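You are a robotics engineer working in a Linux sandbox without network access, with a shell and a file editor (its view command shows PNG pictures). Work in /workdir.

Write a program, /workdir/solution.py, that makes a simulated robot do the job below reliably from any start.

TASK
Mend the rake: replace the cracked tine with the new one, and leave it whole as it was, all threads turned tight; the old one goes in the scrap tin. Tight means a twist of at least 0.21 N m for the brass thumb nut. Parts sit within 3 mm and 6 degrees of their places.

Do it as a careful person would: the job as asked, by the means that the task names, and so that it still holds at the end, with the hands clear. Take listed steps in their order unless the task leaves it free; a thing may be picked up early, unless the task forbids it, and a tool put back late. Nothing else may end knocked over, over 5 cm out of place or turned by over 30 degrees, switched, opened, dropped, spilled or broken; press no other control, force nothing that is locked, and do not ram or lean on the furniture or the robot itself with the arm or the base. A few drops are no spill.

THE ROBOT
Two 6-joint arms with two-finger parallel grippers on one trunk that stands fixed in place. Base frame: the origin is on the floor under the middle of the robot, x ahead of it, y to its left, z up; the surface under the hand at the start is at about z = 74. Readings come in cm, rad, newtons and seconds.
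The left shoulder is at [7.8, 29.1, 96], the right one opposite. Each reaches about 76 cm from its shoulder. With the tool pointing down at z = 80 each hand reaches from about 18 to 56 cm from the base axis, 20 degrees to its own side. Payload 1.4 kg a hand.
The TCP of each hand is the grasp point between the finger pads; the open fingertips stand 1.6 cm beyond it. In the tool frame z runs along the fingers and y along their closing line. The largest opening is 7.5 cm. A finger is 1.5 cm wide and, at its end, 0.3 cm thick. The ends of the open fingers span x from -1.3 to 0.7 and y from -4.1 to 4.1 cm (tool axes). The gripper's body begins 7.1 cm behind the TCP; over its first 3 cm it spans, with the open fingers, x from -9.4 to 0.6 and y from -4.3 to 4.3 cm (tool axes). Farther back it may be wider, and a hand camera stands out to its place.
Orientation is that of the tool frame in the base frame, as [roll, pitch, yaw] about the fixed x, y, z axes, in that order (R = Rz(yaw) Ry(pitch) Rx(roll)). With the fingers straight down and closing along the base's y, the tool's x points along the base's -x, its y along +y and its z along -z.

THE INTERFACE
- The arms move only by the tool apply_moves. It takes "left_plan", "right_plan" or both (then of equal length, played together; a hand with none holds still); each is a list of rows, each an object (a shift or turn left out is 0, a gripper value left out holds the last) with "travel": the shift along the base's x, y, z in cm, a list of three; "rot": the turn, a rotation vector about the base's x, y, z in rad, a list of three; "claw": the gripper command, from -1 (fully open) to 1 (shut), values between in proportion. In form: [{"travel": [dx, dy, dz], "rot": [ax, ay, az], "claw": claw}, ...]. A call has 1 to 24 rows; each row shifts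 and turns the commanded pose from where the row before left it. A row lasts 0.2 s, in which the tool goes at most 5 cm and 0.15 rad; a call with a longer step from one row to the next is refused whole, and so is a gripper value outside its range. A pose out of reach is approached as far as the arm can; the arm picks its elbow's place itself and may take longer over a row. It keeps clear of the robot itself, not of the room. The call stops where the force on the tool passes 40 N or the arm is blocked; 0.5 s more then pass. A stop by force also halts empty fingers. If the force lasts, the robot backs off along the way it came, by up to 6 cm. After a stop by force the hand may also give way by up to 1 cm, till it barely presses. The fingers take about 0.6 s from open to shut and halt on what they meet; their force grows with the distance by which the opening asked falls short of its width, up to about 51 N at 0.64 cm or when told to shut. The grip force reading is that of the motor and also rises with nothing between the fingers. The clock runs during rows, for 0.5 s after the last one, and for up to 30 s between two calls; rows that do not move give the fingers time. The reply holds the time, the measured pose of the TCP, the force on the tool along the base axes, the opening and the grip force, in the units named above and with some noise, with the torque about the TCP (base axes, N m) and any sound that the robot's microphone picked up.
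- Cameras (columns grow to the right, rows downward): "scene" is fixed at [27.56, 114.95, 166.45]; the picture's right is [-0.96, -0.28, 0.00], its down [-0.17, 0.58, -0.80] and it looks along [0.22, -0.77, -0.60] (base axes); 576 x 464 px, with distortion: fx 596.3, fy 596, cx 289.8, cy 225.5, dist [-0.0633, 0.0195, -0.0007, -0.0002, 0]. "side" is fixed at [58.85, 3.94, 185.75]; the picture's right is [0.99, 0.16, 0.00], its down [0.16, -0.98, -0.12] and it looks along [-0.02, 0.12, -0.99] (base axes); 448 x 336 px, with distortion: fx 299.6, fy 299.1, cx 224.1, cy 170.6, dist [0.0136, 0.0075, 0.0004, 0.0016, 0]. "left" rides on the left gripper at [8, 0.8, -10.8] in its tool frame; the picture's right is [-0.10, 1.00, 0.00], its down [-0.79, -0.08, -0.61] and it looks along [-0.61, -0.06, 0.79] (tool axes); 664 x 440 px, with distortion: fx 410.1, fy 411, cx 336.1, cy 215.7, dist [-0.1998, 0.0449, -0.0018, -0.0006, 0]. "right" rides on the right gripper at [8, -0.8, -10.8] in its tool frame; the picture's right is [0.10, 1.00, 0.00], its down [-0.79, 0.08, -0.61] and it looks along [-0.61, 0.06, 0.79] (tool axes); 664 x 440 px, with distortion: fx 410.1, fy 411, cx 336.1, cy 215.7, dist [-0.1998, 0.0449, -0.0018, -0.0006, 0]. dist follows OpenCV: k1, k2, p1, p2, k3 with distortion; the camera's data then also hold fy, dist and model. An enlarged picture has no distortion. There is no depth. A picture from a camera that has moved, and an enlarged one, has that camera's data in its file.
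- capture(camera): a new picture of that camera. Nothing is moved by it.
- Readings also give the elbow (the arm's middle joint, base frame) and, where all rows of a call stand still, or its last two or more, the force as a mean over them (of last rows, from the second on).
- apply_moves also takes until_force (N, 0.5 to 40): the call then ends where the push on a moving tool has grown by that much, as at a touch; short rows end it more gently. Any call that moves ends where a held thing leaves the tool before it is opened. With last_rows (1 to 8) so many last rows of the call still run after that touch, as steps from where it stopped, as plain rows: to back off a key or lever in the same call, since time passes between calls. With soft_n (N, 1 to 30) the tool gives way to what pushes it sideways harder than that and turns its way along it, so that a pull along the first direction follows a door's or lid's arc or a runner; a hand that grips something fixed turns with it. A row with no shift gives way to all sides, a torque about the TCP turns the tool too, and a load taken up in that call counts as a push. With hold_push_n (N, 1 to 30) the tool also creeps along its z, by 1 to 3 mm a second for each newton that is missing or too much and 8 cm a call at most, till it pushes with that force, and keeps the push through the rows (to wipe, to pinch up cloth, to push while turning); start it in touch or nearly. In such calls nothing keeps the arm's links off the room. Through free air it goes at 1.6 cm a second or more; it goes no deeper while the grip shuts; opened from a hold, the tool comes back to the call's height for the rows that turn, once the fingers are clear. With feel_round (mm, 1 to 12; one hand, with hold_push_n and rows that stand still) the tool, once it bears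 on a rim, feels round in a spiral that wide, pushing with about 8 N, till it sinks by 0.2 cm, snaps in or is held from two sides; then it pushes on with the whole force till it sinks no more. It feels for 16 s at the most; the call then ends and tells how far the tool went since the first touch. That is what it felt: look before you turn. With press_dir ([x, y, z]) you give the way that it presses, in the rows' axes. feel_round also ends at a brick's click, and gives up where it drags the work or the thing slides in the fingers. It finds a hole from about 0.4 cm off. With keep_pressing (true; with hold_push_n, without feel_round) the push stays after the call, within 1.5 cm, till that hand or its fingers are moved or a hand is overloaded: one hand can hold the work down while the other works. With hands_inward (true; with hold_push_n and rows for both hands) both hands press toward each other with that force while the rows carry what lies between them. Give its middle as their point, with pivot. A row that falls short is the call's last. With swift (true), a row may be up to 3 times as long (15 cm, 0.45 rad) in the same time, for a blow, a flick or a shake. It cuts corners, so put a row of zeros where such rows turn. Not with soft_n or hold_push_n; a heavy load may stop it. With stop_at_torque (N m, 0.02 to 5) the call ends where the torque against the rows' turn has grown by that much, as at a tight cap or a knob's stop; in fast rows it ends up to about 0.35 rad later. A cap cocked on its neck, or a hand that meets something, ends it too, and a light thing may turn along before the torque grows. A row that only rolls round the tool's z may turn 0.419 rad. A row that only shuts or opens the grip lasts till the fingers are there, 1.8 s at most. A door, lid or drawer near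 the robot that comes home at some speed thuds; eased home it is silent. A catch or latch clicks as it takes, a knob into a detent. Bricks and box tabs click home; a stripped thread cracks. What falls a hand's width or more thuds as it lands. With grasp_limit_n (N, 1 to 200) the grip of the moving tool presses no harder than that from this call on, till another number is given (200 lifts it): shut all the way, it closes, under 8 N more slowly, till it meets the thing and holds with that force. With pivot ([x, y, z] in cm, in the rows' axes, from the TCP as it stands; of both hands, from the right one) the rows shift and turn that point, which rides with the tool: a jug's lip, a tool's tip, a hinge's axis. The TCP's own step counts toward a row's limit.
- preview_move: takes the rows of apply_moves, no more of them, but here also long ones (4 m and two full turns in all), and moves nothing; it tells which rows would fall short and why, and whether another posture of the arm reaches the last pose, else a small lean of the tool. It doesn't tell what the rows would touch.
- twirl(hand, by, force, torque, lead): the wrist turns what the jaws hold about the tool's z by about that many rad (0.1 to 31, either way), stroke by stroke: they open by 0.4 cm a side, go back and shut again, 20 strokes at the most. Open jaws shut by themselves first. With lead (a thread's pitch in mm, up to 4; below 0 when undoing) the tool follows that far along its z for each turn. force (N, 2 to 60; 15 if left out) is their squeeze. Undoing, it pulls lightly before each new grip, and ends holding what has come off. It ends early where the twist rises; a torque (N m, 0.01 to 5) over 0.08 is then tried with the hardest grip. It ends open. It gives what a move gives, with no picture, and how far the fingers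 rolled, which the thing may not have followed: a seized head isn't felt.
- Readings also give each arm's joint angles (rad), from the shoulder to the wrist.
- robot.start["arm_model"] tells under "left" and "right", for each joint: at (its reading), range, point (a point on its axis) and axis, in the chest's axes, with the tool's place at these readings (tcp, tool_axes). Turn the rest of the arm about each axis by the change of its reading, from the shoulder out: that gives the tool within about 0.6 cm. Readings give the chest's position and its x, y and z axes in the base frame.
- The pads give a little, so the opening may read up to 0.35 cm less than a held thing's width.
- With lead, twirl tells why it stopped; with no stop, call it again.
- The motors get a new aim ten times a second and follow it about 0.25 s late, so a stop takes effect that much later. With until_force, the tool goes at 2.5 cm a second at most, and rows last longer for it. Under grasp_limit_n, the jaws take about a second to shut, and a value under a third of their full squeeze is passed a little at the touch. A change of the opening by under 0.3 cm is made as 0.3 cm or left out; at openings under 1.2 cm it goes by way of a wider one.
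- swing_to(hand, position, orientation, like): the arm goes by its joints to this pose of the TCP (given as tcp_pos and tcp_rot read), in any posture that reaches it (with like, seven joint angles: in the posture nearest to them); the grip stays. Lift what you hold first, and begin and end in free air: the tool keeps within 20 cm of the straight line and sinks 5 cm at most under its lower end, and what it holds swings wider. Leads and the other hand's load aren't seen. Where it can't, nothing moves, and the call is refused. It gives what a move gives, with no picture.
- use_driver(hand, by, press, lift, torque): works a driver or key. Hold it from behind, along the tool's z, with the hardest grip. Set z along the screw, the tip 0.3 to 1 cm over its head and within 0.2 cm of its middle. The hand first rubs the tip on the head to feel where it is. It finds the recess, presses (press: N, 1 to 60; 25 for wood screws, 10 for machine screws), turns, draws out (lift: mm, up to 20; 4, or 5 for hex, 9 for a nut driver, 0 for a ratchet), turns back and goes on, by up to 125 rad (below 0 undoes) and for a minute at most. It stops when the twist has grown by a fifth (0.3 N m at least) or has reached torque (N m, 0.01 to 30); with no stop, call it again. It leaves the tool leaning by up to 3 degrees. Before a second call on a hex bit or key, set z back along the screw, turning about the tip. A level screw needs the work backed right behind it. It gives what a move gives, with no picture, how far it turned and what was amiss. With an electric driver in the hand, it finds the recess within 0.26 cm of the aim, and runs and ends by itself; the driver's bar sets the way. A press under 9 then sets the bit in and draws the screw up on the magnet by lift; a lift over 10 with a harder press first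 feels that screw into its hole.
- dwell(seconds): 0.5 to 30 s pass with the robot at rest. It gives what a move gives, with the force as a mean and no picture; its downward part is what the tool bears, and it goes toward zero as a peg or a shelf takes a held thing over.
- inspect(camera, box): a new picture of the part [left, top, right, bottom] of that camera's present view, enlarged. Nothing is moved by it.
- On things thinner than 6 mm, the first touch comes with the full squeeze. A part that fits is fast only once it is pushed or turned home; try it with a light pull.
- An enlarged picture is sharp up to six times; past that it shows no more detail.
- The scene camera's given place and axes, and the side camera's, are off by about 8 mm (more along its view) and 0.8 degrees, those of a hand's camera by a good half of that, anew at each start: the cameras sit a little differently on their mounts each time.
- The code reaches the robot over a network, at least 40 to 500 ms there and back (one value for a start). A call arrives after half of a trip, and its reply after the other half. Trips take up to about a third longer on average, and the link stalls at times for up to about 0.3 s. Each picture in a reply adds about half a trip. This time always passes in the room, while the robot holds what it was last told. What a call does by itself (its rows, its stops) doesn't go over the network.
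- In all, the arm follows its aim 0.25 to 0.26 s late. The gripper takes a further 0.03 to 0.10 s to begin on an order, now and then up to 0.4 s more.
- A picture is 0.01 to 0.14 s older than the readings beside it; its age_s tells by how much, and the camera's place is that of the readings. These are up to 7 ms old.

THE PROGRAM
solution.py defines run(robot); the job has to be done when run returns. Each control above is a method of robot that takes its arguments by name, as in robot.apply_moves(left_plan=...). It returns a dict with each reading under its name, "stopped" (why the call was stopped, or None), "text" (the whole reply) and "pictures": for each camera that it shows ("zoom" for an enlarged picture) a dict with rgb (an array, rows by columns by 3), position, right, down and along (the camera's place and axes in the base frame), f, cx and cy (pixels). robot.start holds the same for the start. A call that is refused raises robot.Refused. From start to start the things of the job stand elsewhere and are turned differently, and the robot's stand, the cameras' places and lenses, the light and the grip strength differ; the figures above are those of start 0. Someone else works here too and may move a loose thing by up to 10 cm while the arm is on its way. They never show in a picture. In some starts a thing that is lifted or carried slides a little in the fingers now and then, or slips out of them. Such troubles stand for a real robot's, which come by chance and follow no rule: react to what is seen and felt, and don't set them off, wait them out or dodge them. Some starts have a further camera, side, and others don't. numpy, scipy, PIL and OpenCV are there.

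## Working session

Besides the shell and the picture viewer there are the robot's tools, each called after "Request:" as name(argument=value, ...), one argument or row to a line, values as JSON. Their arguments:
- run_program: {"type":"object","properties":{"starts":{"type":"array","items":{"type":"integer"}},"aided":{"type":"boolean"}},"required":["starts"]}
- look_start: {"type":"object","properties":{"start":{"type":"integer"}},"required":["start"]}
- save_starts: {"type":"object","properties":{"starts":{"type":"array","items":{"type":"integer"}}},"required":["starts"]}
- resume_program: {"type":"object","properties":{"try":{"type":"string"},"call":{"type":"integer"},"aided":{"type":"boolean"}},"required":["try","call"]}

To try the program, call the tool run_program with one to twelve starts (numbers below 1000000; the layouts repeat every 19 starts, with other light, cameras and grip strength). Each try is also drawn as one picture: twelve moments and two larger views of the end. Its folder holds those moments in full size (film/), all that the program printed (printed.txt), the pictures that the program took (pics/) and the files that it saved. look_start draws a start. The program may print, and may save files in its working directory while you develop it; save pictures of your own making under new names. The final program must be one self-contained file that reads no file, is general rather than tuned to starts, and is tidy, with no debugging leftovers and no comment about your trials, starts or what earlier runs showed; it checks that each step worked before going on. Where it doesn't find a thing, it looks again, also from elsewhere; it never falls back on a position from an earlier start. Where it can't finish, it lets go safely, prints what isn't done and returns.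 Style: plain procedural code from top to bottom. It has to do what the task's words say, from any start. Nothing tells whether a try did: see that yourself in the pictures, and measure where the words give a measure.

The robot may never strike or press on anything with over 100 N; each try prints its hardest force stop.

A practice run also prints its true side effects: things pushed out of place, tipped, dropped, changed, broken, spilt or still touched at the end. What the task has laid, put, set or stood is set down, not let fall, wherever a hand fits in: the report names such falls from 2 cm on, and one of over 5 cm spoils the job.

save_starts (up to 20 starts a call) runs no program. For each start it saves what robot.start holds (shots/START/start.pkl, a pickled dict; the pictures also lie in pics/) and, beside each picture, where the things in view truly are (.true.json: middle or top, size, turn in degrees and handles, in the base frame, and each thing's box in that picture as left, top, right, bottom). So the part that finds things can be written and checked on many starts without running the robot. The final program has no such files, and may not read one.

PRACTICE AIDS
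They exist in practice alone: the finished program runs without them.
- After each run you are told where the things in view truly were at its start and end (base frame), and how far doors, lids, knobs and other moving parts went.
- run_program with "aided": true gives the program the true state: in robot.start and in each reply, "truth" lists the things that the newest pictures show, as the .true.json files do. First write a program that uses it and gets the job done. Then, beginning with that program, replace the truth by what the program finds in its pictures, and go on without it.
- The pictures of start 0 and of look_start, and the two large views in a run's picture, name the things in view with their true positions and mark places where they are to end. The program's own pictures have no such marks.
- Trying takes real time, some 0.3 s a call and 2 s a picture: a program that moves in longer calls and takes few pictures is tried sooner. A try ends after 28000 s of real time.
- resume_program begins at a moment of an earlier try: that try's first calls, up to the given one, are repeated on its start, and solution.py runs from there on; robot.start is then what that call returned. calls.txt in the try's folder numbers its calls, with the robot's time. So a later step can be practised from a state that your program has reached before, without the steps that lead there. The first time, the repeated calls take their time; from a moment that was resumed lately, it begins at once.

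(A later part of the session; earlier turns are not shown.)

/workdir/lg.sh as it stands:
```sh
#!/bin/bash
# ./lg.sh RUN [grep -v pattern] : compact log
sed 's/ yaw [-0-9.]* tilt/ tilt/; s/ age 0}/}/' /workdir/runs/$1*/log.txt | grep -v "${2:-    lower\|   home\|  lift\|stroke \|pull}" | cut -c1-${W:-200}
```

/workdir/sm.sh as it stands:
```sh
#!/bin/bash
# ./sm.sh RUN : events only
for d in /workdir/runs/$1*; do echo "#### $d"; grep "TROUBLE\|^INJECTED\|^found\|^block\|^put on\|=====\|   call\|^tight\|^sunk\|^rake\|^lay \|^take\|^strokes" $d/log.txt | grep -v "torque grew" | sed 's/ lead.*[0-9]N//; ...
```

Request:
run_program(
  starts=[2,16,7,11,13,12,1,6,10,14,15,17],
  aided=true,
)

```text
start 2: the program ran to its end; ended at 1766 s after 1042 calls; force stops 0; side effects: none; picture: runs/028_start2/film.png
truly, at the start (base frame, cm): tine middle [49.5, 10.6, 79.8], turned -90.0 degrees; tine middle [49.5, 7.8, 79.8], turned -90.0 degrees; tine middle [49.5, 5.0, 79.8], turned -90.0 degrees; tine middle [35.9, -12.4, 78.8], turned -86.0 degrees; tine middle [49.5, -0.6, 79.8], turned -90.0 degrees; keeper bar middle [49.5, 5.0, 77.9], turned -90.0 degrees; brass thumb nut middle [49.5, 15.0, 79.1], turned -90.0 degrees; brass thumb nut middle [49.5, -5.0, 79.1], turned -90.0 degrees; cracked tine middle [49.5, 2.2, 79.8], turned -90.0 degrees; rake scrap top [58.0, -8.7, 74.4], turned -92.0 degrees; tine block middle [36.5, -19.8, 75.0], turned -86.0 degrees; bar rest middle [48.5, 35.0, 74.7], turned -90.0 degrees; scrap tin middle [58.0, -8.7, 75.5], turned -92.0 degrees
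truly, at the end (base frame, cm): tine middle [49.5, 10.6, 79.8], turned -120.0 degrees; tine middle [49.5, 7.8, 79.8], turned -88.0 degrees; tine middle [49.5, 5.0, 79.8], turned -90.0 degrees; tine middle [49.5, 2.2, 79.8], turned -135.0 degrees; tine middle [49.5, -0.6, 79.8], turned -75.0 degrees; keeper bar middle [49.4, 5.1, 77.9], turned -90.0 degrees; brass thumb nut middle [49.5, 15.0, 79.1], turned -77.0 degrees; brass thumb nut middle [49.5, -5.0, 79.1], turned -106.0 degrees; cracked tine middle [55.1, -7.5, 75.1], turned 144.0 degrees; rake scrap top [58.1, -8.7, 74.4], turned -94.0 degrees; tine block middle [36.5, -19.9, 75.0], turned -86.0 degrees; bar rest middle [48.5, 35.0, 74.7], turned -90.0 degrees; scrap tin middle [58.1, -8.7, 75.5], turned -94.0 degrees
Not done (the tine is not seen in its place): check the result.

start 16: the program ran to its end; ended at 1616 s after 805 calls; force stops 0; side effects: none; picture: runs/028_start16/film.png
truly, at the start (base frame, cm): tine middle [49.5, 10.6, 79.8], turned -90.0 degrees; tine middle [49.5, 7.8, 79.8], turned -90.0 degrees; tine middle [49.5, 5.0, 79.8], turned -90.0 degrees; tine middle [42.4, -16.8, 78.8], turned -79.0 degrees; tine middle [49.5, -0.6, 79.8], turned -90.0 degrees; keeper bar middle [49.5, 5.0, 77.9], turned -90.0 degrees; brass thumb nut middle [49.5, 15.0, 79.1], turned -90.0 degrees; brass thumb nut middle [49.5, -5.0, 79.1], turned -90.0 degrees; cracked tine middle [49.5, 2.2, 79.8], turned -90.0 degrees; rake scrap top [59.3, -9.5, 74.4], turned -106.0 degrees; bar rest middle [48.5, 35.0, 74.7], turned -90.0 degrees; tine block middle [43.8, -24.2, 75.0], turned -79.0 degrees; scrap tin middle [59.3, -9.5, 75.5], turned -106.0 degrees
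truly, at the end (base frame, cm): tine middle [49.5, 10.6, 79.8], turned -89.0 degrees; tine middle [49.5, 7.8, 79.8], turned -90.0 degrees; tine middle [49.5, 5.0, 79.8], turned -90.0 degrees; tine middle [49.5, 2.2, 79.8], turned -76.0 degrees; tine middle [49.5, -0.6, 79.8], turned -90.0 degrees; keeper bar middle [49.5, 5.1, 77.9], turned -90.0 degrees; brass thumb nut middle [49.5, 15.0, 79.1], turned 106.0 degrees; brass thumb nut middle [49.5, -5.0, 79.1], turned -121.0 degrees; cracked tine middle [59.6, -10.2, 75.1], turned 173.0 degrees; rake scrap top [59.3, -9.5, 74.4], turned -106.0 degrees; bar rest middle [48.5, 35.0, 74.7], turned -90.0 degrees; tine block middle [43.8, -23.9, 75.0], turned -79.0 degrees

start 7: the program ran to its end; ended at 1517 s after 821 calls; force stops 0; side effects: none; picture: runs/028_start7/film.png
truly, at the start (base frame, cm): tine middle [49.5, 10.6, 79.8], turned -90.0 degrees; tine middle [49.5, 7.8, 79.8], turned -90.0 degrees; tine middle [49.5, 5.0, 79.8], turned -90.0 degrees; tine middle [58.3, -17.0, 78.8], turned -81.0 degrees; tine middle [49.5, -0.6, 79.8], turned -90.0 degrees; keeper bar middle [49.5, 5.0, 77.9], turned -90.0 degrees; brass thumb nut middle [49.5, 15.0, 79.1], turned -90.0 degrees; brass thumb nut middle [49.5, -5.0, 79.1], turned -90.0 degrees; cracked tine middle [49.5, 2.2, 79.8], turned -90.0 degrees; rake scrap top [39.2, 1.3, 74.4], turned 82.0 degrees; scrap tin middle [39.2, 1.3, 75.5], turned 82.0 degrees; bar rest middle [48.5, 35.0, 74.7], turned -90.0 degrees; tine block middle [59.5, -24.4, 75.0], turned -81.0 degrees
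truly, at the end (base frame, cm): tine middle [49.5, 10.6, 79.8], turned -90.0 degrees; tine middle [49.5, 7.8, 79.8], turned -89.0 degrees; tine middle [49.5, 5.0, 79.8], turned -90.0 degrees; tine middle [49.5, 2.2, 79.8], turned -95.0 degrees; tine middle [49.5, -0.6, 79.8], turned -90.0 degrees; keeper bar middle [49.5, 5.0, 77.9], turned -89.0 degrees; brass thumb nut middle [49.5, 15.0, 79.1], turned -43.0 degrees; brass thumb nut middle [49.5, -5.0, 79.1], turned -121.0 degrees; cracked tine middle [39.0, 2.8, 75.1], turned -6.0 degrees; rake scrap top [39.2, 1.3, 74.4], turned 82.0 degrees; bar rest middle [48.5, 35.0, 74.7], turned -90.0 degrees; tine block middle [59.4, -24.4, 75.0], turned -81.0 degrees; scrap tin middle [39.2, 1.3, 75.5], turned 82.0 degrees

start 11: the program ran to its end; ended at 2268 s after 1619 calls; force stops 0; side effects: none; picture: runs/028_start11/film.png
truly, at the start (base frame, cm): tine middle [49.5, 15.6, 79.8], turned -90.0 degrees; tine middle [49.5, 12.8, 79.8], turned -90.0 degrees; tine middle [49.5, 10.0, 79.8], turned -90.0 degrees; tine middle [39.7, -11.4, 78.8], turned -59.0 degrees; tine middle [49.5, 4.4, 79.8], turned -90.0 degrees; keeper bar middle [49.5, 10.0, 77.9], turned -90.0 degrees; brass thumb nut middle [49.5, 20.0, 79.1], turned -90.0 degrees; brass thumb nut middle [49.5, 0.0, 79.1], turned -90.0 degrees; cracked tine middle [49.5, 7.2, 79.8], turned -90.0 degrees; rake scrap top [58.5, -16.0, 74.4], turned -90.0 degrees; tine block middle [43.6, -17.8, 75.0], turned -59.0 degrees; bar rest middle [48.5, 40.0, 74.7], turned -90.0 degrees; scrap tin middle [58.5, -16.0, 75.5], turned -90.0 degrees
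truly, at the end (base frame, cm): tine middle [49.7, 16.0, 80.8], turned -103.0 degrees; tine middle [49.6, 12.9, 79.9], turned -73.0 degrees; tine middle [49.7, 10.2, 79.9], turned -105.0 degrees; tine middle [49.8, 7.4, 79.9], turned -45.0 degrees; tine middle [49.8, 4.6, 79.9], turned -45.0 degrees; keeper bar middle [49.8, 10.2, 80.1], turned -88.0 degrees; brass thumb nut middle [49.5, 20.0, 79.5], turned -162.0 degrees; brass thumb nut middle [40.9, 0.2, 74.8], turned 54.0 degrees; cracked tine middle [59.5, -16.9, 75.1], turned -179.0 degrees; rake scrap top [58.5, -16.0, 74.4], turned -90.0 degrees; bar rest middle [48.5, 40.0, 74.7], turned -90.0 degrees; tine block middle [43.5, -17.8, 75.0], turned -58.0 degrees; scrap tin middle [58.5, -16.0, 75.5], turned -90.0 degrees
Not done (the hand did not get to its place): screw the left nut tight; screw the right nut tight; check the result.

start 13: the program ran to its end; ended at 1601 s after 836 calls; force stops 0; side effects: none; picture: runs/028_start13/film.png
truly, at the start (base frame, cm): tine middle [49.5, 10.6, 79.8], turned -90.0 degrees; tine middle [49.5, 7.8, 79.8], turned -90.0 degrees; tine middle [49.5, 5.0, 79.8], turned -90.0 degrees; tine middle [56.9, -16.0, 78.8], turned -64.0 degrees; tine middle [49.5, -0.6, 79.8], turned -90.0 degrees; keeper bar middle [49.5, 5.0, 77.9], turned -90.0 degrees; brass thumb nut middle [49.5, 15.0, 79.1], turned -90.0 degrees; brass thumb nut middle [49.5, -5.0, 79.1], turned -90.0 degrees; cracked tine middle [49.5, 2.2, 79.8], turned -90.0 degrees; rake scrap top [38.8, -11.2, 74.4], turned -100.0 degrees; scrap tin middle [38.8, -11.2, 75.5], turned -100.0 degrees; bar rest middle [48.5, 35.0, 74.7], turned -90.0 degrees; tine block middle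 [60.3, -22.7, 75.0], turned -64.0 degrees
truly, at the end (base frame, cm): tine middle [49.5, 10.6, 79.8], turned -90.0 degrees; tine middle [49.5, 7.8, 79.8], turned -90.0 degrees; tine middle [49.5, 5.0, 79.8], turned -90.0 degrees; tine middle [49.5, 2.2, 79.8], turned -74.0 degrees; tine middle [49.5, -0.6, 79.8], turned -90.0 degrees; keeper bar middle [49.4, 5.0, 77.9], turned -90.0 degrees; brass thumb nut middle [49.5, 15.0, 79.1], turned -47.0 degrees; brass thumb nut middle [49.5, -5.0, 79.1], turned -137.0 degrees; cracked tine middle [39.0, -10.4, 75.1], turned -6.0 degrees; rake scrap top [38.8, -11.2, 74.4], turned -100.0 degrees; bar rest middle [48.5, 35.0, 74.7], turned -90.0 degrees; scrap tin middle [38.8, -11.2, 75.5], turned -100.0 degrees; tine block middle [60.2, -22.7, 75.0], turned -63.0 degrees

start 12: the program ran to its end; ended at 1162 s after 571 calls; force stops 0; side effects: none; picture: runs/028_start12/film.png
truly, at the start (base frame, cm): tine middle [49.5, 0.6, 79.8], turned -90.0 degrees; tine middle [49.5, -2.2, 79.8], turned -90.0 degrees; tine middle [49.5, -5.0, 79.8], turned -90.0 degrees; tine middle [32.1, -16.3, 78.8], turned -74.0 degrees; tine middle [49.5, -10.6, 79.8], turned -90.0 degrees; keeper bar middle [49.5, -5.0, 77.9], turned -90.0 degrees; brass thumb nut middle [49.5, 5.0, 79.1], turned -90.0 degrees; brass thumb nut middle [49.5, -15.0, 79.1], turned -90.0 degrees; cracked tine middle [49.5, -7.8, 79.8], turned -90.0 degrees; rake scrap top [58.5, -31.0, 74.4], turned -90.0 degrees; tine block middle [34.1, -23.5, 75.0], turned -74.0 degrees; bar rest middle [48.5, 25.0, 74.7], turned -90.0 degrees; scrap tin middle [58.5, -31.0, 75.5], turned -90.0 degrees
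truly, at the end (base frame, cm): tine middle [49.5, 0.6, 79.8], turned -90.0 degrees; tine middle [49.5, -2.2, 79.8], turned -90.0 degrees; tine middle [49.5, -5.0, 79.8], turned -90.0 degrees; tine middle [49.5, -7.8, 79.8], turned -136.0 degrees; tine middle [49.5, -10.6, 79.8], turned -91.0 degrees; keeper bar middle [26.9, 25.2, 74.4], turned -68.0 degrees; brass thumb nut middle [40.8, 4.9, 74.8], turned 28.0 degrees; brass thumb nut middle [41.4, -14.3, 74.8], turned 9.0 degrees; cracked tine middle [57.9, -30.3, 75.1], turned 15.0 degrees; rake scrap top [58.5, -31.0, 74.4], turned -90.0 degrees; tine block middle [34.1, -23.5, 75.0], turned -74.0 degrees; bar rest middle [48.5, 25.0, 74.7], turned -90.0 degrees; scrap tin middle [58.5, -31.0, 75.5], turned -90.0 degrees
Not done (the keeper bar slipped out of the fingers): put the keeper bar back; screw the left nut tight; screw the right nut tight; check the result.

start 1: the program ran to its end; ended at 1480 s after 802 calls; force stops 0; side effects: none; picture: runs/028_start1/film.png
truly, at the start (base frame, cm): tine middle [49.5, 10.6, 79.8], turned -90.0 degrees; tine middle [49.5, 7.8, 79.8], turned -90.0 degrees; tine middle [49.5, 5.0, 79.8], turned -90.0 degrees; tine middle [38.9, -9.7, 78.8], turned -79.0 degrees; tine middle [49.5, -0.6, 79.8], turned -90.0 degrees; keeper bar middle [49.5, 5.0, 77.9], turned -90.0 degrees; brass thumb nut middle [49.5, 15.0, 79.1], turned -90.0 degrees; brass thumb nut middle [49.5, -5.0, 79.1], turned -90.0 degrees; cracked tine middle [49.5, 2.2, 79.8], turned -90.0 degrees; rake scrap top [58.5, -21.0, 74.4], turned -90.0 degrees; tine block middle [40.3, -17.1, 75.0], turned -79.0 degrees; scrap tin middle [58.5, -21.0, 75.5], turned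 -90.0 degrees; bar rest middle [48.5, 35.0, 74.7], turned -90.0 degrees
truly, at the end (base frame, cm): tine middle [49.5, 10.6, 79.8], turned -88.0 degrees; tine middle [49.5, 7.8, 79.8], turned -88.0 degrees; tine middle [49.5, 5.0, 79.8], turned -89.0 degrees; tine middle [49.5, 2.2, 79.8], turned -105.0 degrees; tine middle [49.5, -0.6, 79.8], turned -88.0 degrees; keeper bar middle [49.5, 5.1, 77.9], turned -90.0 degrees; brass thumb nut middle [49.5, 15.0, 79.1], turned -35.0 degrees; brass thumb nut middle [49.5, -5.0, 79.1], turned -134.0 degrees; cracked tine middle [58.2, -21.8, 75.1], turned 169.0 degrees; rake scrap top [58.5, -21.0, 74.4], turned -90.0 degrees; bar rest middle [48.5, 35.0, 74.7], turned -90.0 degrees; tine block middle [40.1, -17.0, 75.0], turned -79.0 degrees; scrap tin middle [58.5, -21.0, 75.5], turned -90.0 degrees

start 6: the program ran to its end; ended at 1558 s after 817 calls; force stops 0; side effects: none; picture: runs/028_start6/film.png
truly, at the start (base frame, cm): tine middle [49.5, 10.6, 79.8], turned -90.0 degrees; tine middle [49.5, 7.8, 79.8], turned -90.0 degrees; tine middle [49.5, 5.0, 79.8], turned -90.0 degrees; tine middle [39.6, -17.9, 78.8], turned -76.0 degrees; tine middle [49.5, -0.6, 79.8], turned -90.0 degrees; keeper bar middle [49.5, 5.0, 77.9], turned -90.0 degrees; brass thumb nut middle [49.5, 15.0, 79.1], turned -90.0 degrees; brass thumb nut middle [49.5, -5.0, 79.1], turned -90.0 degrees; cracked tine middle [49.5, 2.2, 79.8], turned -90.0 degrees; rake scrap top [58.5, -21.0, 74.4], turned -90.0 degrees; tine block middle [41.5, -25.1, 75.0], turned -76.0 degrees; bar rest middle [48.5, 35.0, 74.7], turned -90.0 degrees; scrap tin middle [58.5, -21.0, 75.5], turned -90.0 degrees
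truly, at the end (base frame, cm): tine middle [49.5, 10.6, 79.8], turned -89.0 degrees; tine middle [49.5, 7.8, 79.8], turned -89.0 degrees; tine middle [49.5, 5.0, 79.8], turned -89.0 degrees; tine middle [49.5, 2.3, 79.8], turned -104.0 degrees; tine middle [49.5, -0.6, 79.8], turned -89.0 degrees; keeper bar middle [49.5, 5.1, 77.9], turned -90.0 degrees; brass thumb nut middle [49.5, 15.0, 79.1], turned -5.0 degrees; brass thumb nut middle [49.5, -5.0, 79.1], turned -101.0 degrees; cracked tine middle [58.6, -21.6, 75.1], turned 179.0 degrees; rake scrap top [58.5, -21.0, 74.4], turned -90.0 degrees; tine block middle [41.4, -25.0, 75.0], turned -75.0 degrees; bar rest middle [48.5, 35.0, 74.7], turned -90.0 degrees; scrap tin middle [58.5, -21.0, 75.5], turned -90.0 degrees

start 10: the program ran to its end; ended at 1884 s after 942 calls; force stops 0; side effects: none; picture: runs/028_start10/film.png
truly, at the start (base frame, cm): tine middle [49.5, 10.6, 79.8], turned -90.0 degrees; tine middle [49.5, 7.8, 79.8], turned -90.0 degrees; tine middle [49.5, 5.0, 79.8], turned -90.0 degrees; tine middle [33.5, -14.8, 78.8], turned -83.0 degrees; tine middle [49.5, -0.6, 79.8], turned -90.0 degrees; keeper bar middle [49.5, 5.0, 77.9], turned -90.0 degrees; brass thumb nut middle [49.5, 15.0, 79.1], turned -90.0 degrees; brass thumb nut middle [49.5, -5.0, 79.1], turned -90.0 degrees; cracked tine middle [49.5, 2.2, 79.8], turned -90.0 degrees; rake scrap top [58.5, -21.0, 74.4], turned -90.0 degrees; tine block middle [34.4, -22.3, 75.0], turned -83.0 degrees; bar rest middle [48.5, 35.0, 74.7], turned -90.0 degrees; scrap tin middle [58.5, -21.0, 75.5], turned -90.0 degrees
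truly, at the end (base frame, cm): tine middle [49.5, 10.6, 79.8], turned -89.0 degrees; tine middle [49.5, 7.8, 79.8], turned -89.0 degrees; tine middle [49.5, 5.0, 79.8], turned -89.0 degrees; tine middle [49.5, 2.2, 79.8], turned -135.0 degrees; tine middle [49.5, -0.6, 79.8], turned -90.0 degrees; keeper bar middle [49.4, 5.1, 77.9], turned -90.0 degrees; brass thumb nut middle [49.5, 15.0, 79.1], turned 152.0 degrees; brass thumb nut middle [49.5, -5.0, 79.1], turned -134.0 degrees; cracked tine middle [58.7, -22.0, 75.1], turned 171.0 degrees; rake scrap top [58.5, -21.0, 74.4], turned -90.0 degrees; tine block middle [34.4, -22.3, 75.0], turned -83.0 degrees; bar rest middle [48.5, 35.0, 74.7], turned -90.0 degrees; scrap tin middle [58.5, -21.0, 75.5], turned -90.0 degrees
Not done (the right nut is not seen in its place): check the result.

start 14: the program ran to its end; ended at 1816 s after 824 calls; force stops 0; side effects: none; picture: runs/028_start14/film.png
truly, at the start (base frame, cm): tine middle [49.5, 10.6, 79.8], turned -90.0 degrees; tine middle [49.5, 7.8, 79.8], turned -90.0 degrees; tine middle [49.5, 5.0, 79.8], turned -90.0 degrees; tine middle [41.4, -10.1, 78.8], turned -74.0 degrees; tine middle [49.5, -0.6, 79.8], turned -90.0 degrees; keeper bar middle [49.5, 5.0, 77.9], turned -90.0 degrees; brass thumb nut middle [49.5, 15.0, 79.1], turned -90.0 degrees; brass thumb nut middle [49.5, -5.0, 79.1], turned -90.0 degrees; cracked tine middle [49.5, 2.2, 79.8], turned -90.0 degrees; rake scrap top [58.5, -21.0, 74.4], turned -90.0 degrees; tine block middle [43.5, -17.3, 75.0], turned -74.0 degrees; bar rest middle [48.5, 35.0, 74.7], turned -90.0 degrees; scrap tin middle [58.5, -21.0, 75.5], turned -90.0 degrees
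truly, at the end (base frame, cm): tine middle [49.5, 10.6, 79.8], turned -90.0 degrees; tine middle [49.5, 7.8, 79.8], turned -90.0 degrees; tine middle [49.5, 5.0, 79.8], turned -90.0 degrees; tine middle [49.5, 2.2, 79.8], turned -75.0 degrees; tine middle [49.5, -0.6, 79.8], turned -90.0 degrees; keeper bar middle [49.5, 5.0, 77.9], turned -90.0 degrees; brass thumb nut middle [49.5, 15.0, 79.1], turned -34.0 degrees; brass thumb nut middle [49.5, -5.0, 79.1], turned -135.0 degrees; cracked tine middle [58.9, -21.9, 75.1], turned 178.0 degrees; rake scrap top [58.5, -21.0, 74.4], turned -90.0 degrees; bar rest middle [48.5, 35.0, 74.7], turned -90.0 degrees; tine block middle [43.4, -17.2, 75.0], turned -73.0 degrees; scrap tin middle [58.5, -21.0, 75.5], turned -90.0 degrees

start 15: the program ran to its end; ended at 1526 s after 791 calls; force stops 0; side effects: none; picture: runs/028_start15/film.png
truly, at the start (base frame, cm): tine middle [49.5, 10.6, 79.8], turned -90.0 degrees; tine middle [49.5, 7.8, 79.8], turned -90.0 degrees; tine middle [49.5, 5.0, 79.8], turned -90.0 degrees; tine middle [48.4, -14.2, 78.8], turned -95.0 degrees; tine middle [49.5, -0.6, 79.8], turned -90.0 degrees; keeper bar middle [49.5, 5.0, 77.9], turned -90.0 degrees; brass thumb nut middle [49.5, 15.0, 79.1], turned -90.0 degrees; brass thumb nut middle [49.5, -5.0, 79.1], turned -90.0 degrees; cracked tine middle [49.5, 2.2, 79.8], turned -90.0 degrees; rake scrap top [58.5, -21.0, 74.4], turned -90.0 degrees; tine block middle [47.8, -21.7, 75.0], turned -95.0 degrees; scrap tin middle [58.5, -21.0, 75.5], turned -90.0 degrees; bar rest middle [48.5, 35.0, 74.7], turned -90.0 degrees
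truly, at the end (base frame, cm): tine middle [49.5, 10.6, 79.8], turned -90.0 degrees; tine middle [49.5, 7.8, 79.8], turned -90.0 degrees; tine middle [49.5, 5.0, 79.8], turned -90.0 degrees; tine middle [49.5, 2.2, 79.8], turned -96.0 degrees; tine middle [49.5, -0.6, 79.8], turned -90.0 degrees; keeper bar middle [49.4, 5.1, 77.9], turned -90.0 degrees; brass thumb nut middle [49.5, 15.0, 79.1], turned -35.0 degrees; brass thumb nut middle [49.5, -5.0, 79.1], turned -92.0 degrees; cracked tine middle [58.4, -21.8, 75.1], turned 169.0 degrees; rake scrap top [58.5, -21.0, 74.4], turned -90.0 degrees; bar rest middle [48.5, 35.0, 74.7], turned -90.0 degrees; tine block middle [47.8, -21.6, 75.0], turned -95.0 degrees; scrap tin middle [58.5, -21.0, 75.5], turned -90.0 degrees

start 17: the program ran to its end; ended at 1605 s after 908 calls; force stops 0; side effects: none; picture: runs/028_start17/film.png
truly, at the start (base frame, cm): tine middle [49.5, 10.6, 79.8], turned -90.0 degrees; tine middle [49.5, 7.8, 79.8], turned -90.0 degrees; tine middle [49.5, 5.0, 79.8], turned -90.0 degrees; tine middle [35.6, -14.9, 78.8], turned -75.0 degrees; tine middle [49.5, -0.6, 79.8], turned -90.0 degrees; keeper bar middle [49.5, 5.0, 77.9], turned -90.0 degrees; brass thumb nut middle [49.5, 15.0, 79.1], turned -90.0 degrees; brass thumb nut middle [49.5, -5.0, 79.1], turned -90.0 degrees; cracked tine middle [49.5, 2.2, 79.8], turned -90.0 degrees; rake scrap top [58.5, -21.0, 74.4], turned -90.0 degrees; tine block middle [37.5, -22.1, 75.0], turned -75.0 degrees; scrap tin middle [58.5, -21.0, 75.5], turned -90.0 degrees; bar rest middle [48.5, 35.0, 74.7], turned -90.0 degrees
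truly, at the end (base frame, cm): tine middle [49.5, 10.6, 79.8], turned -90.0 degrees; tine middle [49.5, 7.8, 79.8], turned -90.0 degrees; tine middle [49.5, 5.0, 79.8], turned -90.0 degrees; tine middle [49.5, 2.2, 79.8], turned -125.0 degrees; tine middle [49.5, -0.6, 79.8], turned -90.0 degrees; keeper bar middle [49.5, 5.0, 77.9], turned -90.0 degrees; brass thumb nut middle [49.5, 15.0, 79.1], turned -40.0 degrees; brass thumb nut middle [49.5, -5.0, 79.1], turned -88.0 degrees; cracked tine middle [58.1, -21.7, 75.1], turned 167.0 degrees; rake scrap top [58.5, -21.0, 74.4], turned -90.0 degrees; tine block middle [37.5, -22.1, 75.0], turned -74.0 degrees; bar rest middle [48.5, 35.0, 74.7], turned -90.0 degrees; scrap tin middle [58.5, -21.0, 75.5], turned -90.0 degrees
Not done (the new tine is not seen in its place): check the result.
```

```bash
cd /workdir; for s in 2 11 12; do W=170 ./sm.sh 028_start$s | awk -v s=$s '/^####/{p=($2 ~ ("start" s "$"))} p'; done
```

```text
#### /workdir/runs/028_start2
===== find the rake, the new tine and the tin
rake [49.38 5.55 74.00] [0.00 0.00 -1.14] ([-0.05 0.63 -0.01 -1.89 2.70 -0.00] [0.01 -1.01 -1.32 -3.57 4.46 -3.89])
found new tine loose 
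block 1.00 272 [35.59 -19.25 75.00] ((36.50 -19.80 75.00))
found scrap tin loose 
===== take the right nut off
strokes right 20 -7 112
lay 0.00 ([40.53 -3.50 76.19] yaw 128.22 lean 21.41)
===== take the left nut off
strokes left 20 -105 7
lay 0.00 ([40.42 15.32 76.06] yaw 67.58 lean 20.28)
   call 267 apply_moves stopped in row 15 (left hand): the held thing left the tool
TROUBLE the left nut slipped out of the fingers
found left nut loose 
===== take the keeper bar off
take keeper bar left 0.00 ([49.40 6.21 79.14] yaw -91.14 lean 28.00)
lay 0.00 ([32.79 16.53 75.59] yaw -90.00 lean 28.19)
===== put the cracked tine in the tin
take cracked tine right 0.00 ([48.69 2.77 80.81] yaw -1.14 lean 45.00)
lay 3.60 ([57.47 -9.67 77.08] yaw -87.25 lean 25.77)
found cracked tine loose 
===== set the new tine in
take new tine right 0.00 ([34.94 -12.24 79.80] yaw 51.18 lean 44.74)
put on new tine right ([48.73 2.77 80.91] yaw -1.14 lean 44.67)
sunk c399 t742 [48.71 2.75 80.81] (0 0) -0.12 [-0.08 0.02 0.12] 
===== put the keeper bar back
take keeper bar left 0.00 ([32.78 16.64 75.55] yaw -89.78 lean 28.00)
put on keeper bar left ([49.40 6.18 79.24] yaw -91.14 lean 28.50)
sunk c474 t836 [49.38 6.09 79.65] (0 0) 0.02 [0.04 0.06 -0.02] 
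===== screw the left nut tight
take left nut left 13.00 ([38.67 14.96 75.66] yaw -88.96 lean 30.01)
lay 12.52 ([40.88 17.06 76.08] yaw -102.42 lean 48.98)
take left nut left 4.00 ([40.36 15.14 76.48] yaw -103.21 lean 33.98)
put on left nut left ([48.63 15.57 79.82] yaw -1.14 lean 60.79)
sunk c550 t943 [48.37 15.58 81.07] (0 0) 0.07 [-0.11 0.01 -0.07] 
TROUBLE the left nut has not stayed on the rake
take left nut left 0.00 ([48.79 15.38 81.49] yaw -10.67 lean 21.59)
put on left nut left ([49.09 15.56 80.52] yaw -1.14 lean 19.91)
sunk c587 t989 [49.14 15.57 81.82] (0 0) 0.49 [-0.07 -0.01 -0.49] 
sunk c602 t1006 [48.99 15.37 81.24] (-0.15 0) -0.12 [0.09 0.16 0.12] 
strokes left 20 -105 7
tight (0.46 0.57) 
===== screw the right nut tight
take right nut right 0.00 ([40.73 -3.70 76.15] yaw 126.88 lean 19.82)
TROUBLE the right nut is not where it was
found right nut loose 
take right nut right 0.00 ([36.54 5.35 76.28] yaw 128.18 lean 20.01)
put on right nut right ([48.58 -4.43 80.33] yaw -1.14 lean 20.16)
sunk c799 t1380 [48.81 -4.44 81.56] (0 0) 0.43 [-0.12 -0.05 -0.43] 
sunk c820 t1404 [48.65 -4.47 81.05] (-0.15 0) -0.12 [0.04 -0.01 0.12] 
strokes right 20 -7 112
tight (0.47) 
===== check the result
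found cracked tine loose 
TROUBLE the cracked tine is not in the tin
TROUBLE the tine is not seen in its place
take cracked tine right 7.10 ([52.22 -10.10 77.01] yaw 86.12 lean 46.59)
TROUBLE the fingers missed the cracked tine
found cracked tine loose 
TROUBLE the tine is not seen in its place
#### /workdir/runs/028_start11
===== find the rake, the new tine and the tin
rake [49.97 9.90 74.00] [0.00 0.00 -0.16] ([-0.19 -0.41 0.42 -1.07 1.80 2.96] [-0.00 0.04 0.23 -0.08 -0.69 -2.05])
found new tine loose 
block 1.00 299 [43.77 -18.05 75.00] ((43.60 -17.80 75.00))
found scrap tin loose 
===== take the right nut off
strokes right 25 -21 98
lay 0.00 ([41.38 -0.58 76.28] yaw 130.60 lean 25.37)
===== take the left nut off
strokes left 20 -105 14
lay 0.00 ([40.85 19.43 76.08] yaw 73.97 lean 21.69)
===== take the keeper bar off
take keeper bar left 0.00 ([49.97 10.56 79.14] yaw -90.16 lean 28.00)
lay 0.00 ([35.39 20.59 75.63] yaw -90.00 lean 28.26)
===== put the cracked tine in the tin
take cracked tine right 0.00 ([49.32 7.11 80.81] yaw -0.16 lean 45.00)
lay 3.60 ([58.65 -17.46 77.12] yaw -84.69 lean 25.55)
found cracked tine loose 
===== set the new tine in
take new tine right 0.00 ([39.53 -11.48 79.71] yaw -0.40 lean 44.63)
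put on new tine right ([49.38 7.10 80.85] yaw -0.16 lean 45.00)
sunk c378 t749 [49.41 7.13 80.82] (0 0) -0.02 [-0.06 -0.06 0.02] 
===== put the keeper bar back
take keeper bar left 0.00 ([35.29 20.70 75.65] yaw -89.93 lean 27.75)
put on keeper bar left ([49.97 10.56 79.24] yaw -90.16 lean 28.12)
sunk c444 t834 [49.79 10.63 79.22] (0 0) -0.14 [-0.01 0.04 0.14] 
===== screw the left nut tight
take left nut left 0.00 ([40.83 19.21 76.20] yaw 75.14 lean 19.57)
put on left nut left ([49.46 19.90 80.53] yaw -0.16 lean 19.95)
sunk c485 t899 [49.13 19.81 81.32] (0 0) -0.01 [0.06 0.10 0.01] 
strokes left 20 -105 14
TROUBLE the hand did not get to its place
strokes left 20 -105 14
TROUBLE the hand did not get to its place
strokes left 20 -105 14
TROUBLE the hand did not get to its place
strokes left 20 -105 14
TROUBLE the hand did not get to its place
strokes left 20 -105 14
TROUBLE the left nut does not get tight
strokes left 20 -105 14
TROUBLE the hand did not get to its place
strokes left 20 -105 14
TROUBLE the hand did not get to its place
strokes left 20 -105 14
TROUBLE the hand did not get to its place
#### /workdir/runs/028_start12
===== find the rake, the new tine and the tin
rake [49.46 -4.80 74.00] [0.00 0.00 -0.98] ([0.05 0.36 0.32 -0.62 3.03 -2.15] [-0.05 -0.84 -0.95 -5.61 2.34 -0.21])
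found new tine loose 
block 1.00 283 [33.53 -23.33 75.00] ((34.10 -23.50 75.00))
found scrap tin loose 
===== take the right nut off
strokes right 20 -7 112
lay 0.00 ([41.16 -14.62 76.39] yaw 114.58 lean 20.28)
===== take the left nut off
strokes left 20 -105 7
lay 0.00 ([40.30 4.88 76.64] yaw 54.56 lean 20.88)
===== take the keeper bar off
take keeper bar left 2.00 ([49.51 -2.15 79.14] yaw -90.98 lean 28.00)
lay 0.00 ([35.04 8.12 75.56] yaw -90.00 lean 28.27)
===== put the cracked tine in the tin
take cracked tine right 0.00 ([48.78 -7.59 80.81] yaw -0.98 lean 45.00)
lay 3.52 ([57.94 -30.35 77.59] yaw 98.98 lean 24.40)
found cracked tine loose 
===== set the new tine in
take new tine right 0.00 ([31.56 -16.55 79.86] yaw 59.99 lean 44.65)
put on new tine right ([48.77 -7.59 80.73] yaw -0.98 lean 44.91)
sunk c418 t844 [48.79 -7.65 80.63] (0 0) -0.07 [-0.11 0.02 0.07] 
===== put the keeper bar back
take keeper bar left 0.00 ([35.20 6.07 75.67] yaw -89.94 lean 27.79)
TROUBLE there is no room on the bench for the keeper bar
   call 570 apply_moves stopped in row 16 (left hand): the held thing left the tool
TROUBLE the keeper bar slipped out of the fingers
```

```bash
cd /workdir && W=230 ./lg.sh 028_start11 "    lower\|   home\|  lift" | sed -n '/put the keeper bar back/,$p' | head -130
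```

```text
===== put the keeper bar back
KEEP at call 390 cpu 19
take keeper bar left 0.00 ([35.29 20.70 75.65] yaw -89.93 lean 27.75)
      [100 locate] share 0.93 n 115 x [0.01 -0.23 0.02] [-0.06 -0.19 -0.25]
      [101 look_again] share 0.81 n 132 x [-0.00 0.02 -0.05] [0.03 0.05 0.08]
reached c401 t780 [35.35 20.75 75.69] lead [-0.46 -0.12 -0.26] F (1.20 2.50 2.40) Tz 0.02 w 4.75 0N keeper bar [-0.07 -0.03 -0.08] {true [34.8, 20.2, 74.4] tilt 0 err [-0.01 -0.07 -0.03] tilt 1 age 5}
put on keeper bar left ([49.97 10.56 79.24] yaw -90.16 lean 28.12)
      [102 locate] share 0.89 n 114 x [-0.02 -0.25 0.05] [-0.26 -0.12 -0.08]
      [103 look_at_load] share 0.89 n 166 x [0.08 -0.11 -0.10] [-0.21 -0.03 -0.30]
hover c408 t790 [45.31 10.94 86.49] lead [0.16 -0.26 0.33] F (0.30 0.00 -1.60) Tz -0.02 w 3.17 53N True {true [44.9, 10.4, 85.1] tilt 0 err [-0.00 -0.13 -0.06] tilt 1}
      [104 locate] share 0.00 n 0 x [0.00 0.00 0.00] [0.00 0.00 0.00]
      [105 locate] share 0.00 n 0 x [0.00 0.00 0.00] [0.00 0.00 0.00]
      [106 look_at_load] share 0.88 n 165 x [0.11 0.00 -0.02] [-0.07 -0.08 0.03]
hover c418 t801 [49.71 10.50 86.52] lead [0.34 -0.14 0.33] F (-2.30 1.30 -2.20) Tz 0.01 w 3.17 53N True {true [49.4, 9.8, 85.1] tilt 1 err [0.06 0.03 -0.04] tilt 1}
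sunk c444 t834 [49.79 10.63 79.22] lead [0.07 -0.09 -0.51] F (1.10 -0.90 2.30) Tz 0.01 w 3.17 54N (0 0) -0.14 [-0.01 0.04 0.14] {true [49.4, 9.8, 85.1] tilt 1 err [0.11 0.16 -7.34] tilt 0 age 26}
letting go c445 t835 [49.84 10.71 79.30] lead [-0.05 -0.09 -0.08] F (2.20 -1.20 -0.60) Tz 0.05 w 3.17 53N {true [49.4, 9.8, 85.1] tilt 1 err [0.17 0.25 -7.26] tilt 0 age 27}
      [107 look_again] share 0.99 n 76 x [-0.05 0.17 0.13] [0.20 0.01 0.03]
let go c448 t838 [49.62 12.77 82.65] lead [0.17 -0.09 0.58] F (1.40 -0.90 -0.80) Tz 0.06 w 4.75 0N rake {true [49.4, 10.1, 77.9] tilt 0 err [0.11 0.12 0.07] tilt 0}
===== screw the left nut tight
KEEP at call 448 cpu 20
take left nut left 0.00 ([40.83 19.21 76.20] yaw 75.14 lean 19.57)
      [108 locate] share 0.85 n 92 x [-0.12 0.01 -0.09] [-0.04 0.16 -0.03]
      [109 look_again] share 0.95 n 207 x [0.25 0.03 0.03] [0.21 -0.46 0.17]
reached c456 t860 [41.14 19.28 76.34] lead [-0.11 0.11 -0.22] F (1.20 0.00 1.00) Tz 0.03 w 3.85 0N left nut [-0.07 -0.04 -0.11] {true [40.8, 20.0, 74.8] tilt 0 err [-0.08 -0.15 0.11] tilt 0 age 2}
put on left nut left ([49.46 19.90 80.53] yaw -0.16 lean 19.95)
      [110 locate] share 0.98 n 158 x [0.07 0.10 0.01] [0.13 -0.11 -0.00]
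      [111 look_at_load] share 0.89 n 176 x [0.21 0.18 0.02] [0.52 -0.08 0.02]
hover c464 t874 [44.48 19.67 82.50] lead [0.33 0.14 0.40] F (-1.90 1.00 0.80) Tz -0.08 w 2.92 50N True {true [44.8, 19.9, 81.0] tilt 1 err [-0.09 0.03 0.13] tilt 1}
      [112 locate] share 0.94 n 212 x [0.02 0.08 0.01] [0.05 -0.03 0.08]
      [113 look_at_load] share 0.87 n 175 x [0.06 -0.17 -0.02] [0.06 -0.04 -0.00]
hover c469 t879 [49.28 19.70 82.89] lead [0.19 0.03 0.05] F (-3.50 0.80 -1.10) Tz 0.07 w 2.92 50N True {true [49.7, 19.8, 81.5] tilt 1 err [-0.08 0.00 0.03] tilt 1}
sunk c485 t899 [49.13 19.81 81.32] lead [0.21 0.15 -0.62] F (-0.10 -0.30 4.10) Tz -0.02 w 2.92 51N (0 0) -0.01 [0.06 0.10 0.01] {true [49.7, 19.8, 81.5] tilt 1 err [-0.26 0.10 -1.56] tilt 0 age 16}
letting go c486 t900 [49.09 19.78 81.33] lead [0.04 0.03 -0.01] F (-0.50 -0.30 -0.20) Tz -0.04 w 2.92 50N {true [49.7, 19.8, 81.5] tilt 1 err [-0.30 0.07 -1.55] tilt 0 age 17}
      [114 look_again] share 0.92 n 202 x [0.02 -0.06 0.02] [0.16 -0.12 -0.01]
let go c489 t903 [47.78 19.95 85.35] lead [-0.16 -0.11 0.23] F (2.40 0.30 -1.70) Tz -0.02 w 3.92 0N rake {true [49.5, 20.0, 79.9] tilt 0 err [-0.08 -0.20 0.07] tilt 0}
KEEP at call 489 cpu 22
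strokes left 20 -105 14
      [115 locate] share 0.94 n 188 x [-0.05 -0.18 -0.05] [-0.04 0.03 -0.20]
      [116 look_again] share 0.90 n 199 x [-0.03 0.02 -0.01] [0.18 -0.14 0.26]
reached c495 t910 [49.34 19.92 81.28] lead [0.15 0.00 -0.17] F (3.20 -1.00 -0.30) Tz 0.08 w 3.92 0N left nut [0.05 -0.00 -0.00] {true [49.5, 20.0, 79.9] tilt 0 err [-0.03 0.02 0.07] tilt 0 age 2}
      [117 locate] share 0.90 n 185 x [0.07 0.24 0.01] [0.12 -0.08 0.25]
      [118 gauge] share 0.96 n 241 x [-0.07 -0.04 -0.01] [-0.03 0.40 0.18]
   gauge [-0.11 -0.02 0.81] {true [49.5, 20.0, 79.9] tilt 0 err [0.00 -0.00 0.06] tilt 0}
 stroke 0 c501 t919 [49.88 20.15 81.11] lead [0.26 0.06 -0.58] F (-3.20 -0.10 1.40) Tz 0.07 w 2.84 49N {true [49.5, 20.0, 79.9] tilt 0 err [0.00 -0.00 0.06] tilt 0 age 4}
 stroke 1 c508 t935 [49.92 20.41 81.14] lead [0.38 0.01 -0.52] F (-11.80 1.80 1.10) Tz 0.08 w 2.84 47N {true [49.5, 20.0, 79.9] tilt 0 err [0.00 -0.00 0.06] tilt 0 age 11}
      [119 locate] share 0.96 n 162 x [-0.04 -0.14 0.01] [-0.02 0.00 -0.18]
      [120 gauge] share 0.94 n 235 x [-0.06 -0.01 -0.10] [-0.06 0.07 0.40]
   gauge [-0.06 -0.01 0.71] {true [49.5, 20.0, 79.8] tilt 0 err [0.00 -0.00 0.06] tilt 0}
 stroke 2 c517 t951 [50.03 20.69 81.07] lead [0.25 -0.32 -0.52] F (-1.10 -0.60 2.70) Tz 0.09 w 2.84 47N {true [49.5, 20.0, 79.8] tilt 0 err [0.00 -0.00 0.06] tilt 0 age 6}
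 stroke 3 c523 t965 [50.01 20.75 80.80] lead [0.26 -0.37 -0.52] F (-6.70 1.40 -0.10) Tz 0.12 w 2.84 47N {true [49.5, 20.0, 79.8] tilt 0 err [0.00 -0.00 0.06] tilt 0 age 12}
   call 531 apply_moves stopped in row 11 (left hand): the torque grew by the amount asked; the commanded pose is now the measured one ()
 stroke 4 c531 t982 [49.64 20.44 80.98] lead [0.00 0.00 0.00] F (1.80 -0.60 -0.10) Tz 0.01 w 2.88 48N {true [49.5, 20.0, 79.8] tilt 0 err [0.00 -0.00 0.06] tilt 0 age 20}
      [121 locate] share 0.58 n 97 x [0.01 0.01 -0.02] [-0.02 0.05 0.06]
      [122 locate] share 0.61 n 101 x [0.03 -0.01 -0.03] [0.07 0.35 0.18]
      [123 gauge] share 0.89 n 224 x [-0.07 -0.05 -0.10] [0.17 0.26 -0.43]
   gauge [-0.07 -0.05 0.61] {true [49.5, 20.0, 79.7] tilt 0 err [0.00 -0.00 0.06] tilt 0}
   call 540 apply_moves stopped in row 13 (left hand): the torque grew by the amount asked; the commanded pose is now the measured one ()
 stroke 5 c540 t997 [49.76 20.46 81.09] lead [0.00 0.00 0.00] F (2.30 -1.40 0.00) Tz 0.00 w 2.88 48N {true [49.5, 20.0, 79.7] tilt 0 err [0.00 -0.00 0.06] tilt 0 age 6}
      [124 locate] share 0.32 n 53 x [0.01 0.14 -0.05] [0.03 0.08 0.14]
      [125 locate] share 0.44 n 71 x [0.29 0.07 -0.41] [-0.07 0.49 0.08]
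      [126 gauge] share 0.91 n 229 x [-0.08 -0.06 -0.02] [-0.09 0.16 0.25]
   gauge [-0.09 -0.06 0.60] {true [49.5, 20.0, 79.7] tilt 0 err [0.00 -0.00 0.05] tilt 0}
   call 549 apply_moves stopped in row 13 (left hand): the torque grew by the amount asked; the commanded pose is now the measured one ()
 stroke 6 c549 t1013 [49.78 20.51 80.88] lead [0.00 0.00 0.00] F (3.90 -1.10 0.00) Tz -0.11 w 2.92 48N {true [49.5, 20.0, 79.7] tilt 0 err [0.00 -0.00 0.05] tilt 0 age 6}
      [127 locate] share 0.50 n 82 x [0.03 0.06 -0.05] [-0.03 0.05 0.13]
      [128 locate] share 0.56 n 92 x [0.10 0.02 -0.11] [0.08 0.45 0.28]
      [129 gauge] share 0.89 n 225 x [-0.16 -0.06 0.07] [-0.15 -0.30 0.43]
   gauge [-0.16 -0.06 0.67] {true [49.5, 20.0, 79.7] tilt 0 err [0.00 -0.00 0.12] tilt 0}
   call 559 apply_moves stopped in row 13 (left hand): the torque grew by the amount asked; the commanded pose is now the measured one ()
 stroke 7 c559 t1030 [49.74 20.29 81.07] lead [0.00 0.00 0.00] F (2.90 -0.30 0.90) Tz -0.02 w 2.88 59N {true [49.5, 20.0, 79.7] tilt 0 err [0.00 -0.00 0.12] tilt 0 age 7}
      [130 locate] share 0.36 n 60 x [0.05 0.06 -0.07] [-0.23 0.23 -0.19]
      [131 locate] share 0.37 n 62 x [0.22 0.02 -0.25] [-0.08 0.66 -0.09]
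      [132 gauge] share 0.91 n 225 x [-0.18 -0.10 -0.02] [0.05 -0.33 -0.25]
   gauge [-0.17 -0.10 0.65] {true [49.5, 20.0, 79.6] tilt 0 err [0.00 -0.00 0.20] tilt 0}
   call 568 apply_moves stopped in row 12 (left hand): the torque grew by the amount asked; the commanded pose is now the measured one ()
 stroke 8 c568 t1046 [49.68 20.35 80.96] lead [0.00 0.00 0.00] F (1.30 -1.50 1.00) Tz -0.09 w 2.84 58N {true [49.5, 20.0, 79.6] tilt 0 err [0.00 -0.00 0.20] tilt 0 age 6}
      [133 locate] share 0.59 n 100 x [-0.00 -0.03 0.05] [-0.07 0.35 -0.12]
      [134 locate] share 0.62 n 105 x [0.00 -0.03 0.08] [-0.12 0.65 -0.21]
      [135 gauge] share 0.89 n 226 x [-0.15 -0.04 -0.08] [0.14 -0.64 -0.49]
   gauge [-0.13 -0.04 0.57] {true [49.5, 20.0, 79.6] tilt 0 err [0.00 -0.00 0.12] tilt 0}
   call 577 apply_moves stopped in row 10 (left hand): the torque grew by the amount asked; the commanded pose is now the measured one ()
 stroke 9 c577 t1060 [49.63 20.32 80.93] lead [0.00 0.00 0.00] F (1.10 -1.30 0.50) Tz 0.00 w 2.88 52N {true [49.5, 20.0, 79.6] tilt 0 err [0.00 -0.00 0.12] tilt 0 age 6}
      [136 locate] share 0.35 n 59 x [0.03 0.15 -0.08] [-0.13 0.13 -0.03]
      [137 locate] share 0.39 n 64 x [0.26 0.12 -0.36] [-0.02 0.58 0.00]
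      [138 gauge] share 0.84 n 214 x [-0.17 -0.01 -0.03] [0.19 -0.77 -0.48]
   gauge [-0.16 -0.01 0.54] {true [49.5, 20.0, 79.6] tilt 0 err [0.00 -0.00 0.09] tilt 0}
   call 586 apply_moves stopped in row 8 (left hand): the torque grew by the amount asked; the commanded pose is now the measured one ()
 stroke 10 c586 t1074 [49.53 20.30 80.85] lead [0.00 0.00 0.00] F (1.90 -0.60 1.50) Tz 0.02 w 2.88 48N {true [49.5, 20.0, 79.6] tilt 0 err [0.00 -0.00 0.09] tilt 0 age 6}
      [139 locate] share 0.33 n 56 x [0.05 0.11 -0.08] [-0.11 0.18 0.01]
      [140 locate] share 0.36 n 60 x [0.25 0.05 -0.30] [-0.02 0.62 0.06]
      [141 gauge] share 0.89 n 226 x [-0.17 -0.08 -0.01] [-0.12 -0.62 0.34]
   gauge [-0.16 -0.08 0.53] {true [49.5, 20.0, 79.6] tilt 0 err [0.00 -0.00 0.08] tilt 0}
   call 595 apply_moves stopped in row 7 (left hand): the torque grew by the amount asked; the commanded pose is now the measured one ()
 stroke 11 c595 t1088 [49.39 20.27 80.98] lead [0.00 0.00 0.00] F (1.30 -0.30 0.50) Tz 0.03 w 2.88 49N {true [49.5, 20.0, 79.6] tilt 0 err [0.00 -0.00 0.08] tilt 0 age 6}
      [142 locate] share 0.35 n 58 x [0.05 0.08 -0.09] [-0.08 0.23 0.10]
      [143 locate] share 0.44 n 71 x [0.17 0.06 -0.18] [-0.34 0.79 -0.15]
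      [144 gauge] share 0.91 n 229 x [-0.18 -0.06 -0.01] [-0.12 -0.73 0.48]
   gauge [-0.17 -0.07 0.51] {true [49.5, 20.0, 79.5] tilt 0 err [0.00 -0.00 0.16] tilt 0}
   call 604 apply_moves stopped in row 6 (left hand): the torque grew by the amount asked; the commanded pose is now the measured one ()
 stroke 12 c604 t1101 [49.25 20.18 80.88] lead [0.00 0.00 0.00] F (1.30 -0.50 0.70) Tz 0.06 w 2.84 59N {true [49.5, 20.0, 79.5] tilt 0 err [0.00 -0.00 0.16] tilt 0 age 6}
      [145 locate] share 0.39 n 64 x [0.07 0.06 -0.09] [-0.08 0.18 0.09]
      [146 locate] share 0.42 n 67 x [0.19 0.04 -0.20] [-0.08 0.62 0.02]
      [147 gauge] share 0.87 n 214 x [-0.16 -0.06 -0.02] [0.15 -0.56 -0.29]
   gauge [-0.15 -0.05 0.49] {true [49.5, 20.0, 79.5] tilt 0 err [0.00 -0.00 0.14] tilt 0}
   call 613 apply_moves stopped in row 6 (left hand): the torque grew by the amount asked; the commanded pose is now the measured one ()
 stroke 13 c613 t1114 [48.88 20.22 80.93] lead [0.00 0.00 0.00] F (-1.50 -0.40 -0.20) Tz -0.02 w 2.84 48N {true [49.5, 20.0, 79.5] tilt 0 err [0.00 -0.00 0.14] tilt 0 age 6}
      [148 locate] share 0.59 n 94 x [0.02 0.05 -0.04] [-0.09 0.22 -0.04]
      [149 locate] share 0.63 n 98 x [0.07 0.06 -0.06] [-0.33 0.56 -0.35]
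      [150 gauge] share 0.96 n 218 x [-0.17 -0.07 0.03] [0.33 -0.72 -0.49]
   gauge [-0.16 -0.07 0.52] {true [49.5, 20.0, 79.5] tilt 0 err [0.00 -0.00 0.17] tilt 0}
   call 622 apply_moves stopped in row 5 (left hand): the torque grew by the amount asked; the commanded pose is now the measured one ()
 stroke 14 c622 t1126 [48.58 20.08 80.94] lead [0.00 0.00 0.00] F (0.50 -1.20 -0.70) Tz -0.09 w 2.84 49N {true [49.5, 20.0, 79.5] tilt 0 err [0.00 -0.00 0.17] tilt 0 age 6}
      [151 locate] share 0.50 n 77 x [0.01 -0.00 -0.05] [0.03 0.22 0.01]
      [152 locate] share 0.53 n 81 x [0.09 -0.02 -0.09] [-0.06 0.67 -0.16]
      [153 gauge] share 0.91 n 211 x [-0.19 -0.09 -0.04] [-0.01 -0.67 0.61]
   gauge [-0.17 -0.09 0.48] {true [49.5, 20.0, 79.5] tilt 0 err [0.00 -0.00 0.13] tilt 0}
TROUBLE the hand did not get to its place
KEEP at call 629 cpu 29
KEEP at call 630 cpu 29
strokes left 20 -105 14
      [154 locate] share 0.36 n 78 x [0.14 0.17 -0.03] [0.02 0.06 0.15]
      [155 locate] share 0.37 n 81 x [0.28 0.10 0.00] [0.12 0.96 1.01]
      [156 look_again] share 0.93 n 209 x [-0.13 0.08 0.12] [-0.09 -0.54 4.02]
reached c646 t1156 [49.22 20.10 81.17] lead [0.55 -0.72 0.24] F (-3.00 1.80 -0.60) Tz 0.00 w 3.92 0N left nut [0.07 -0.15 -0.11] {true [49.5, 20.0, 79.5] tilt 0 err [-0.13 0.07 0.25] tilt 1 age 12}
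      [157 locate] share 0.32 n 57 x [0.11 -0.06 -0.11] [-0.21 0.11 -0.05]
      [158 locate] share 0.37 n 64 x [0.29 -0.11 -0.31] [-0.17 0.56 0.00]
      [159 gauge] share 0.92 n 233 x [-0.06 -0.28 -0.07] [-0.14 -0.29 0.40]
   gauge [-0.17 -0.21 0.54] {true [49.5, 20.0, 79.5] tilt 0 err [0.00 -0.00 0.19] tilt 0}
   call 655 apply_moves stopped in row 5 (left hand): the torque grew by the amount asked; the commanded pose is now the measured one ()
 stroke 0 c655 t1168 [49.09 19.99 81.24] lead [0.00 0.00 0.00] F (-1.20 0.80 -0.60) Tz -0.07 w 2.88 51N {true [49.5, 20.0, 79.5] tilt 0 err [0.00 -0.00 0.19] tilt 0 age 7}
```

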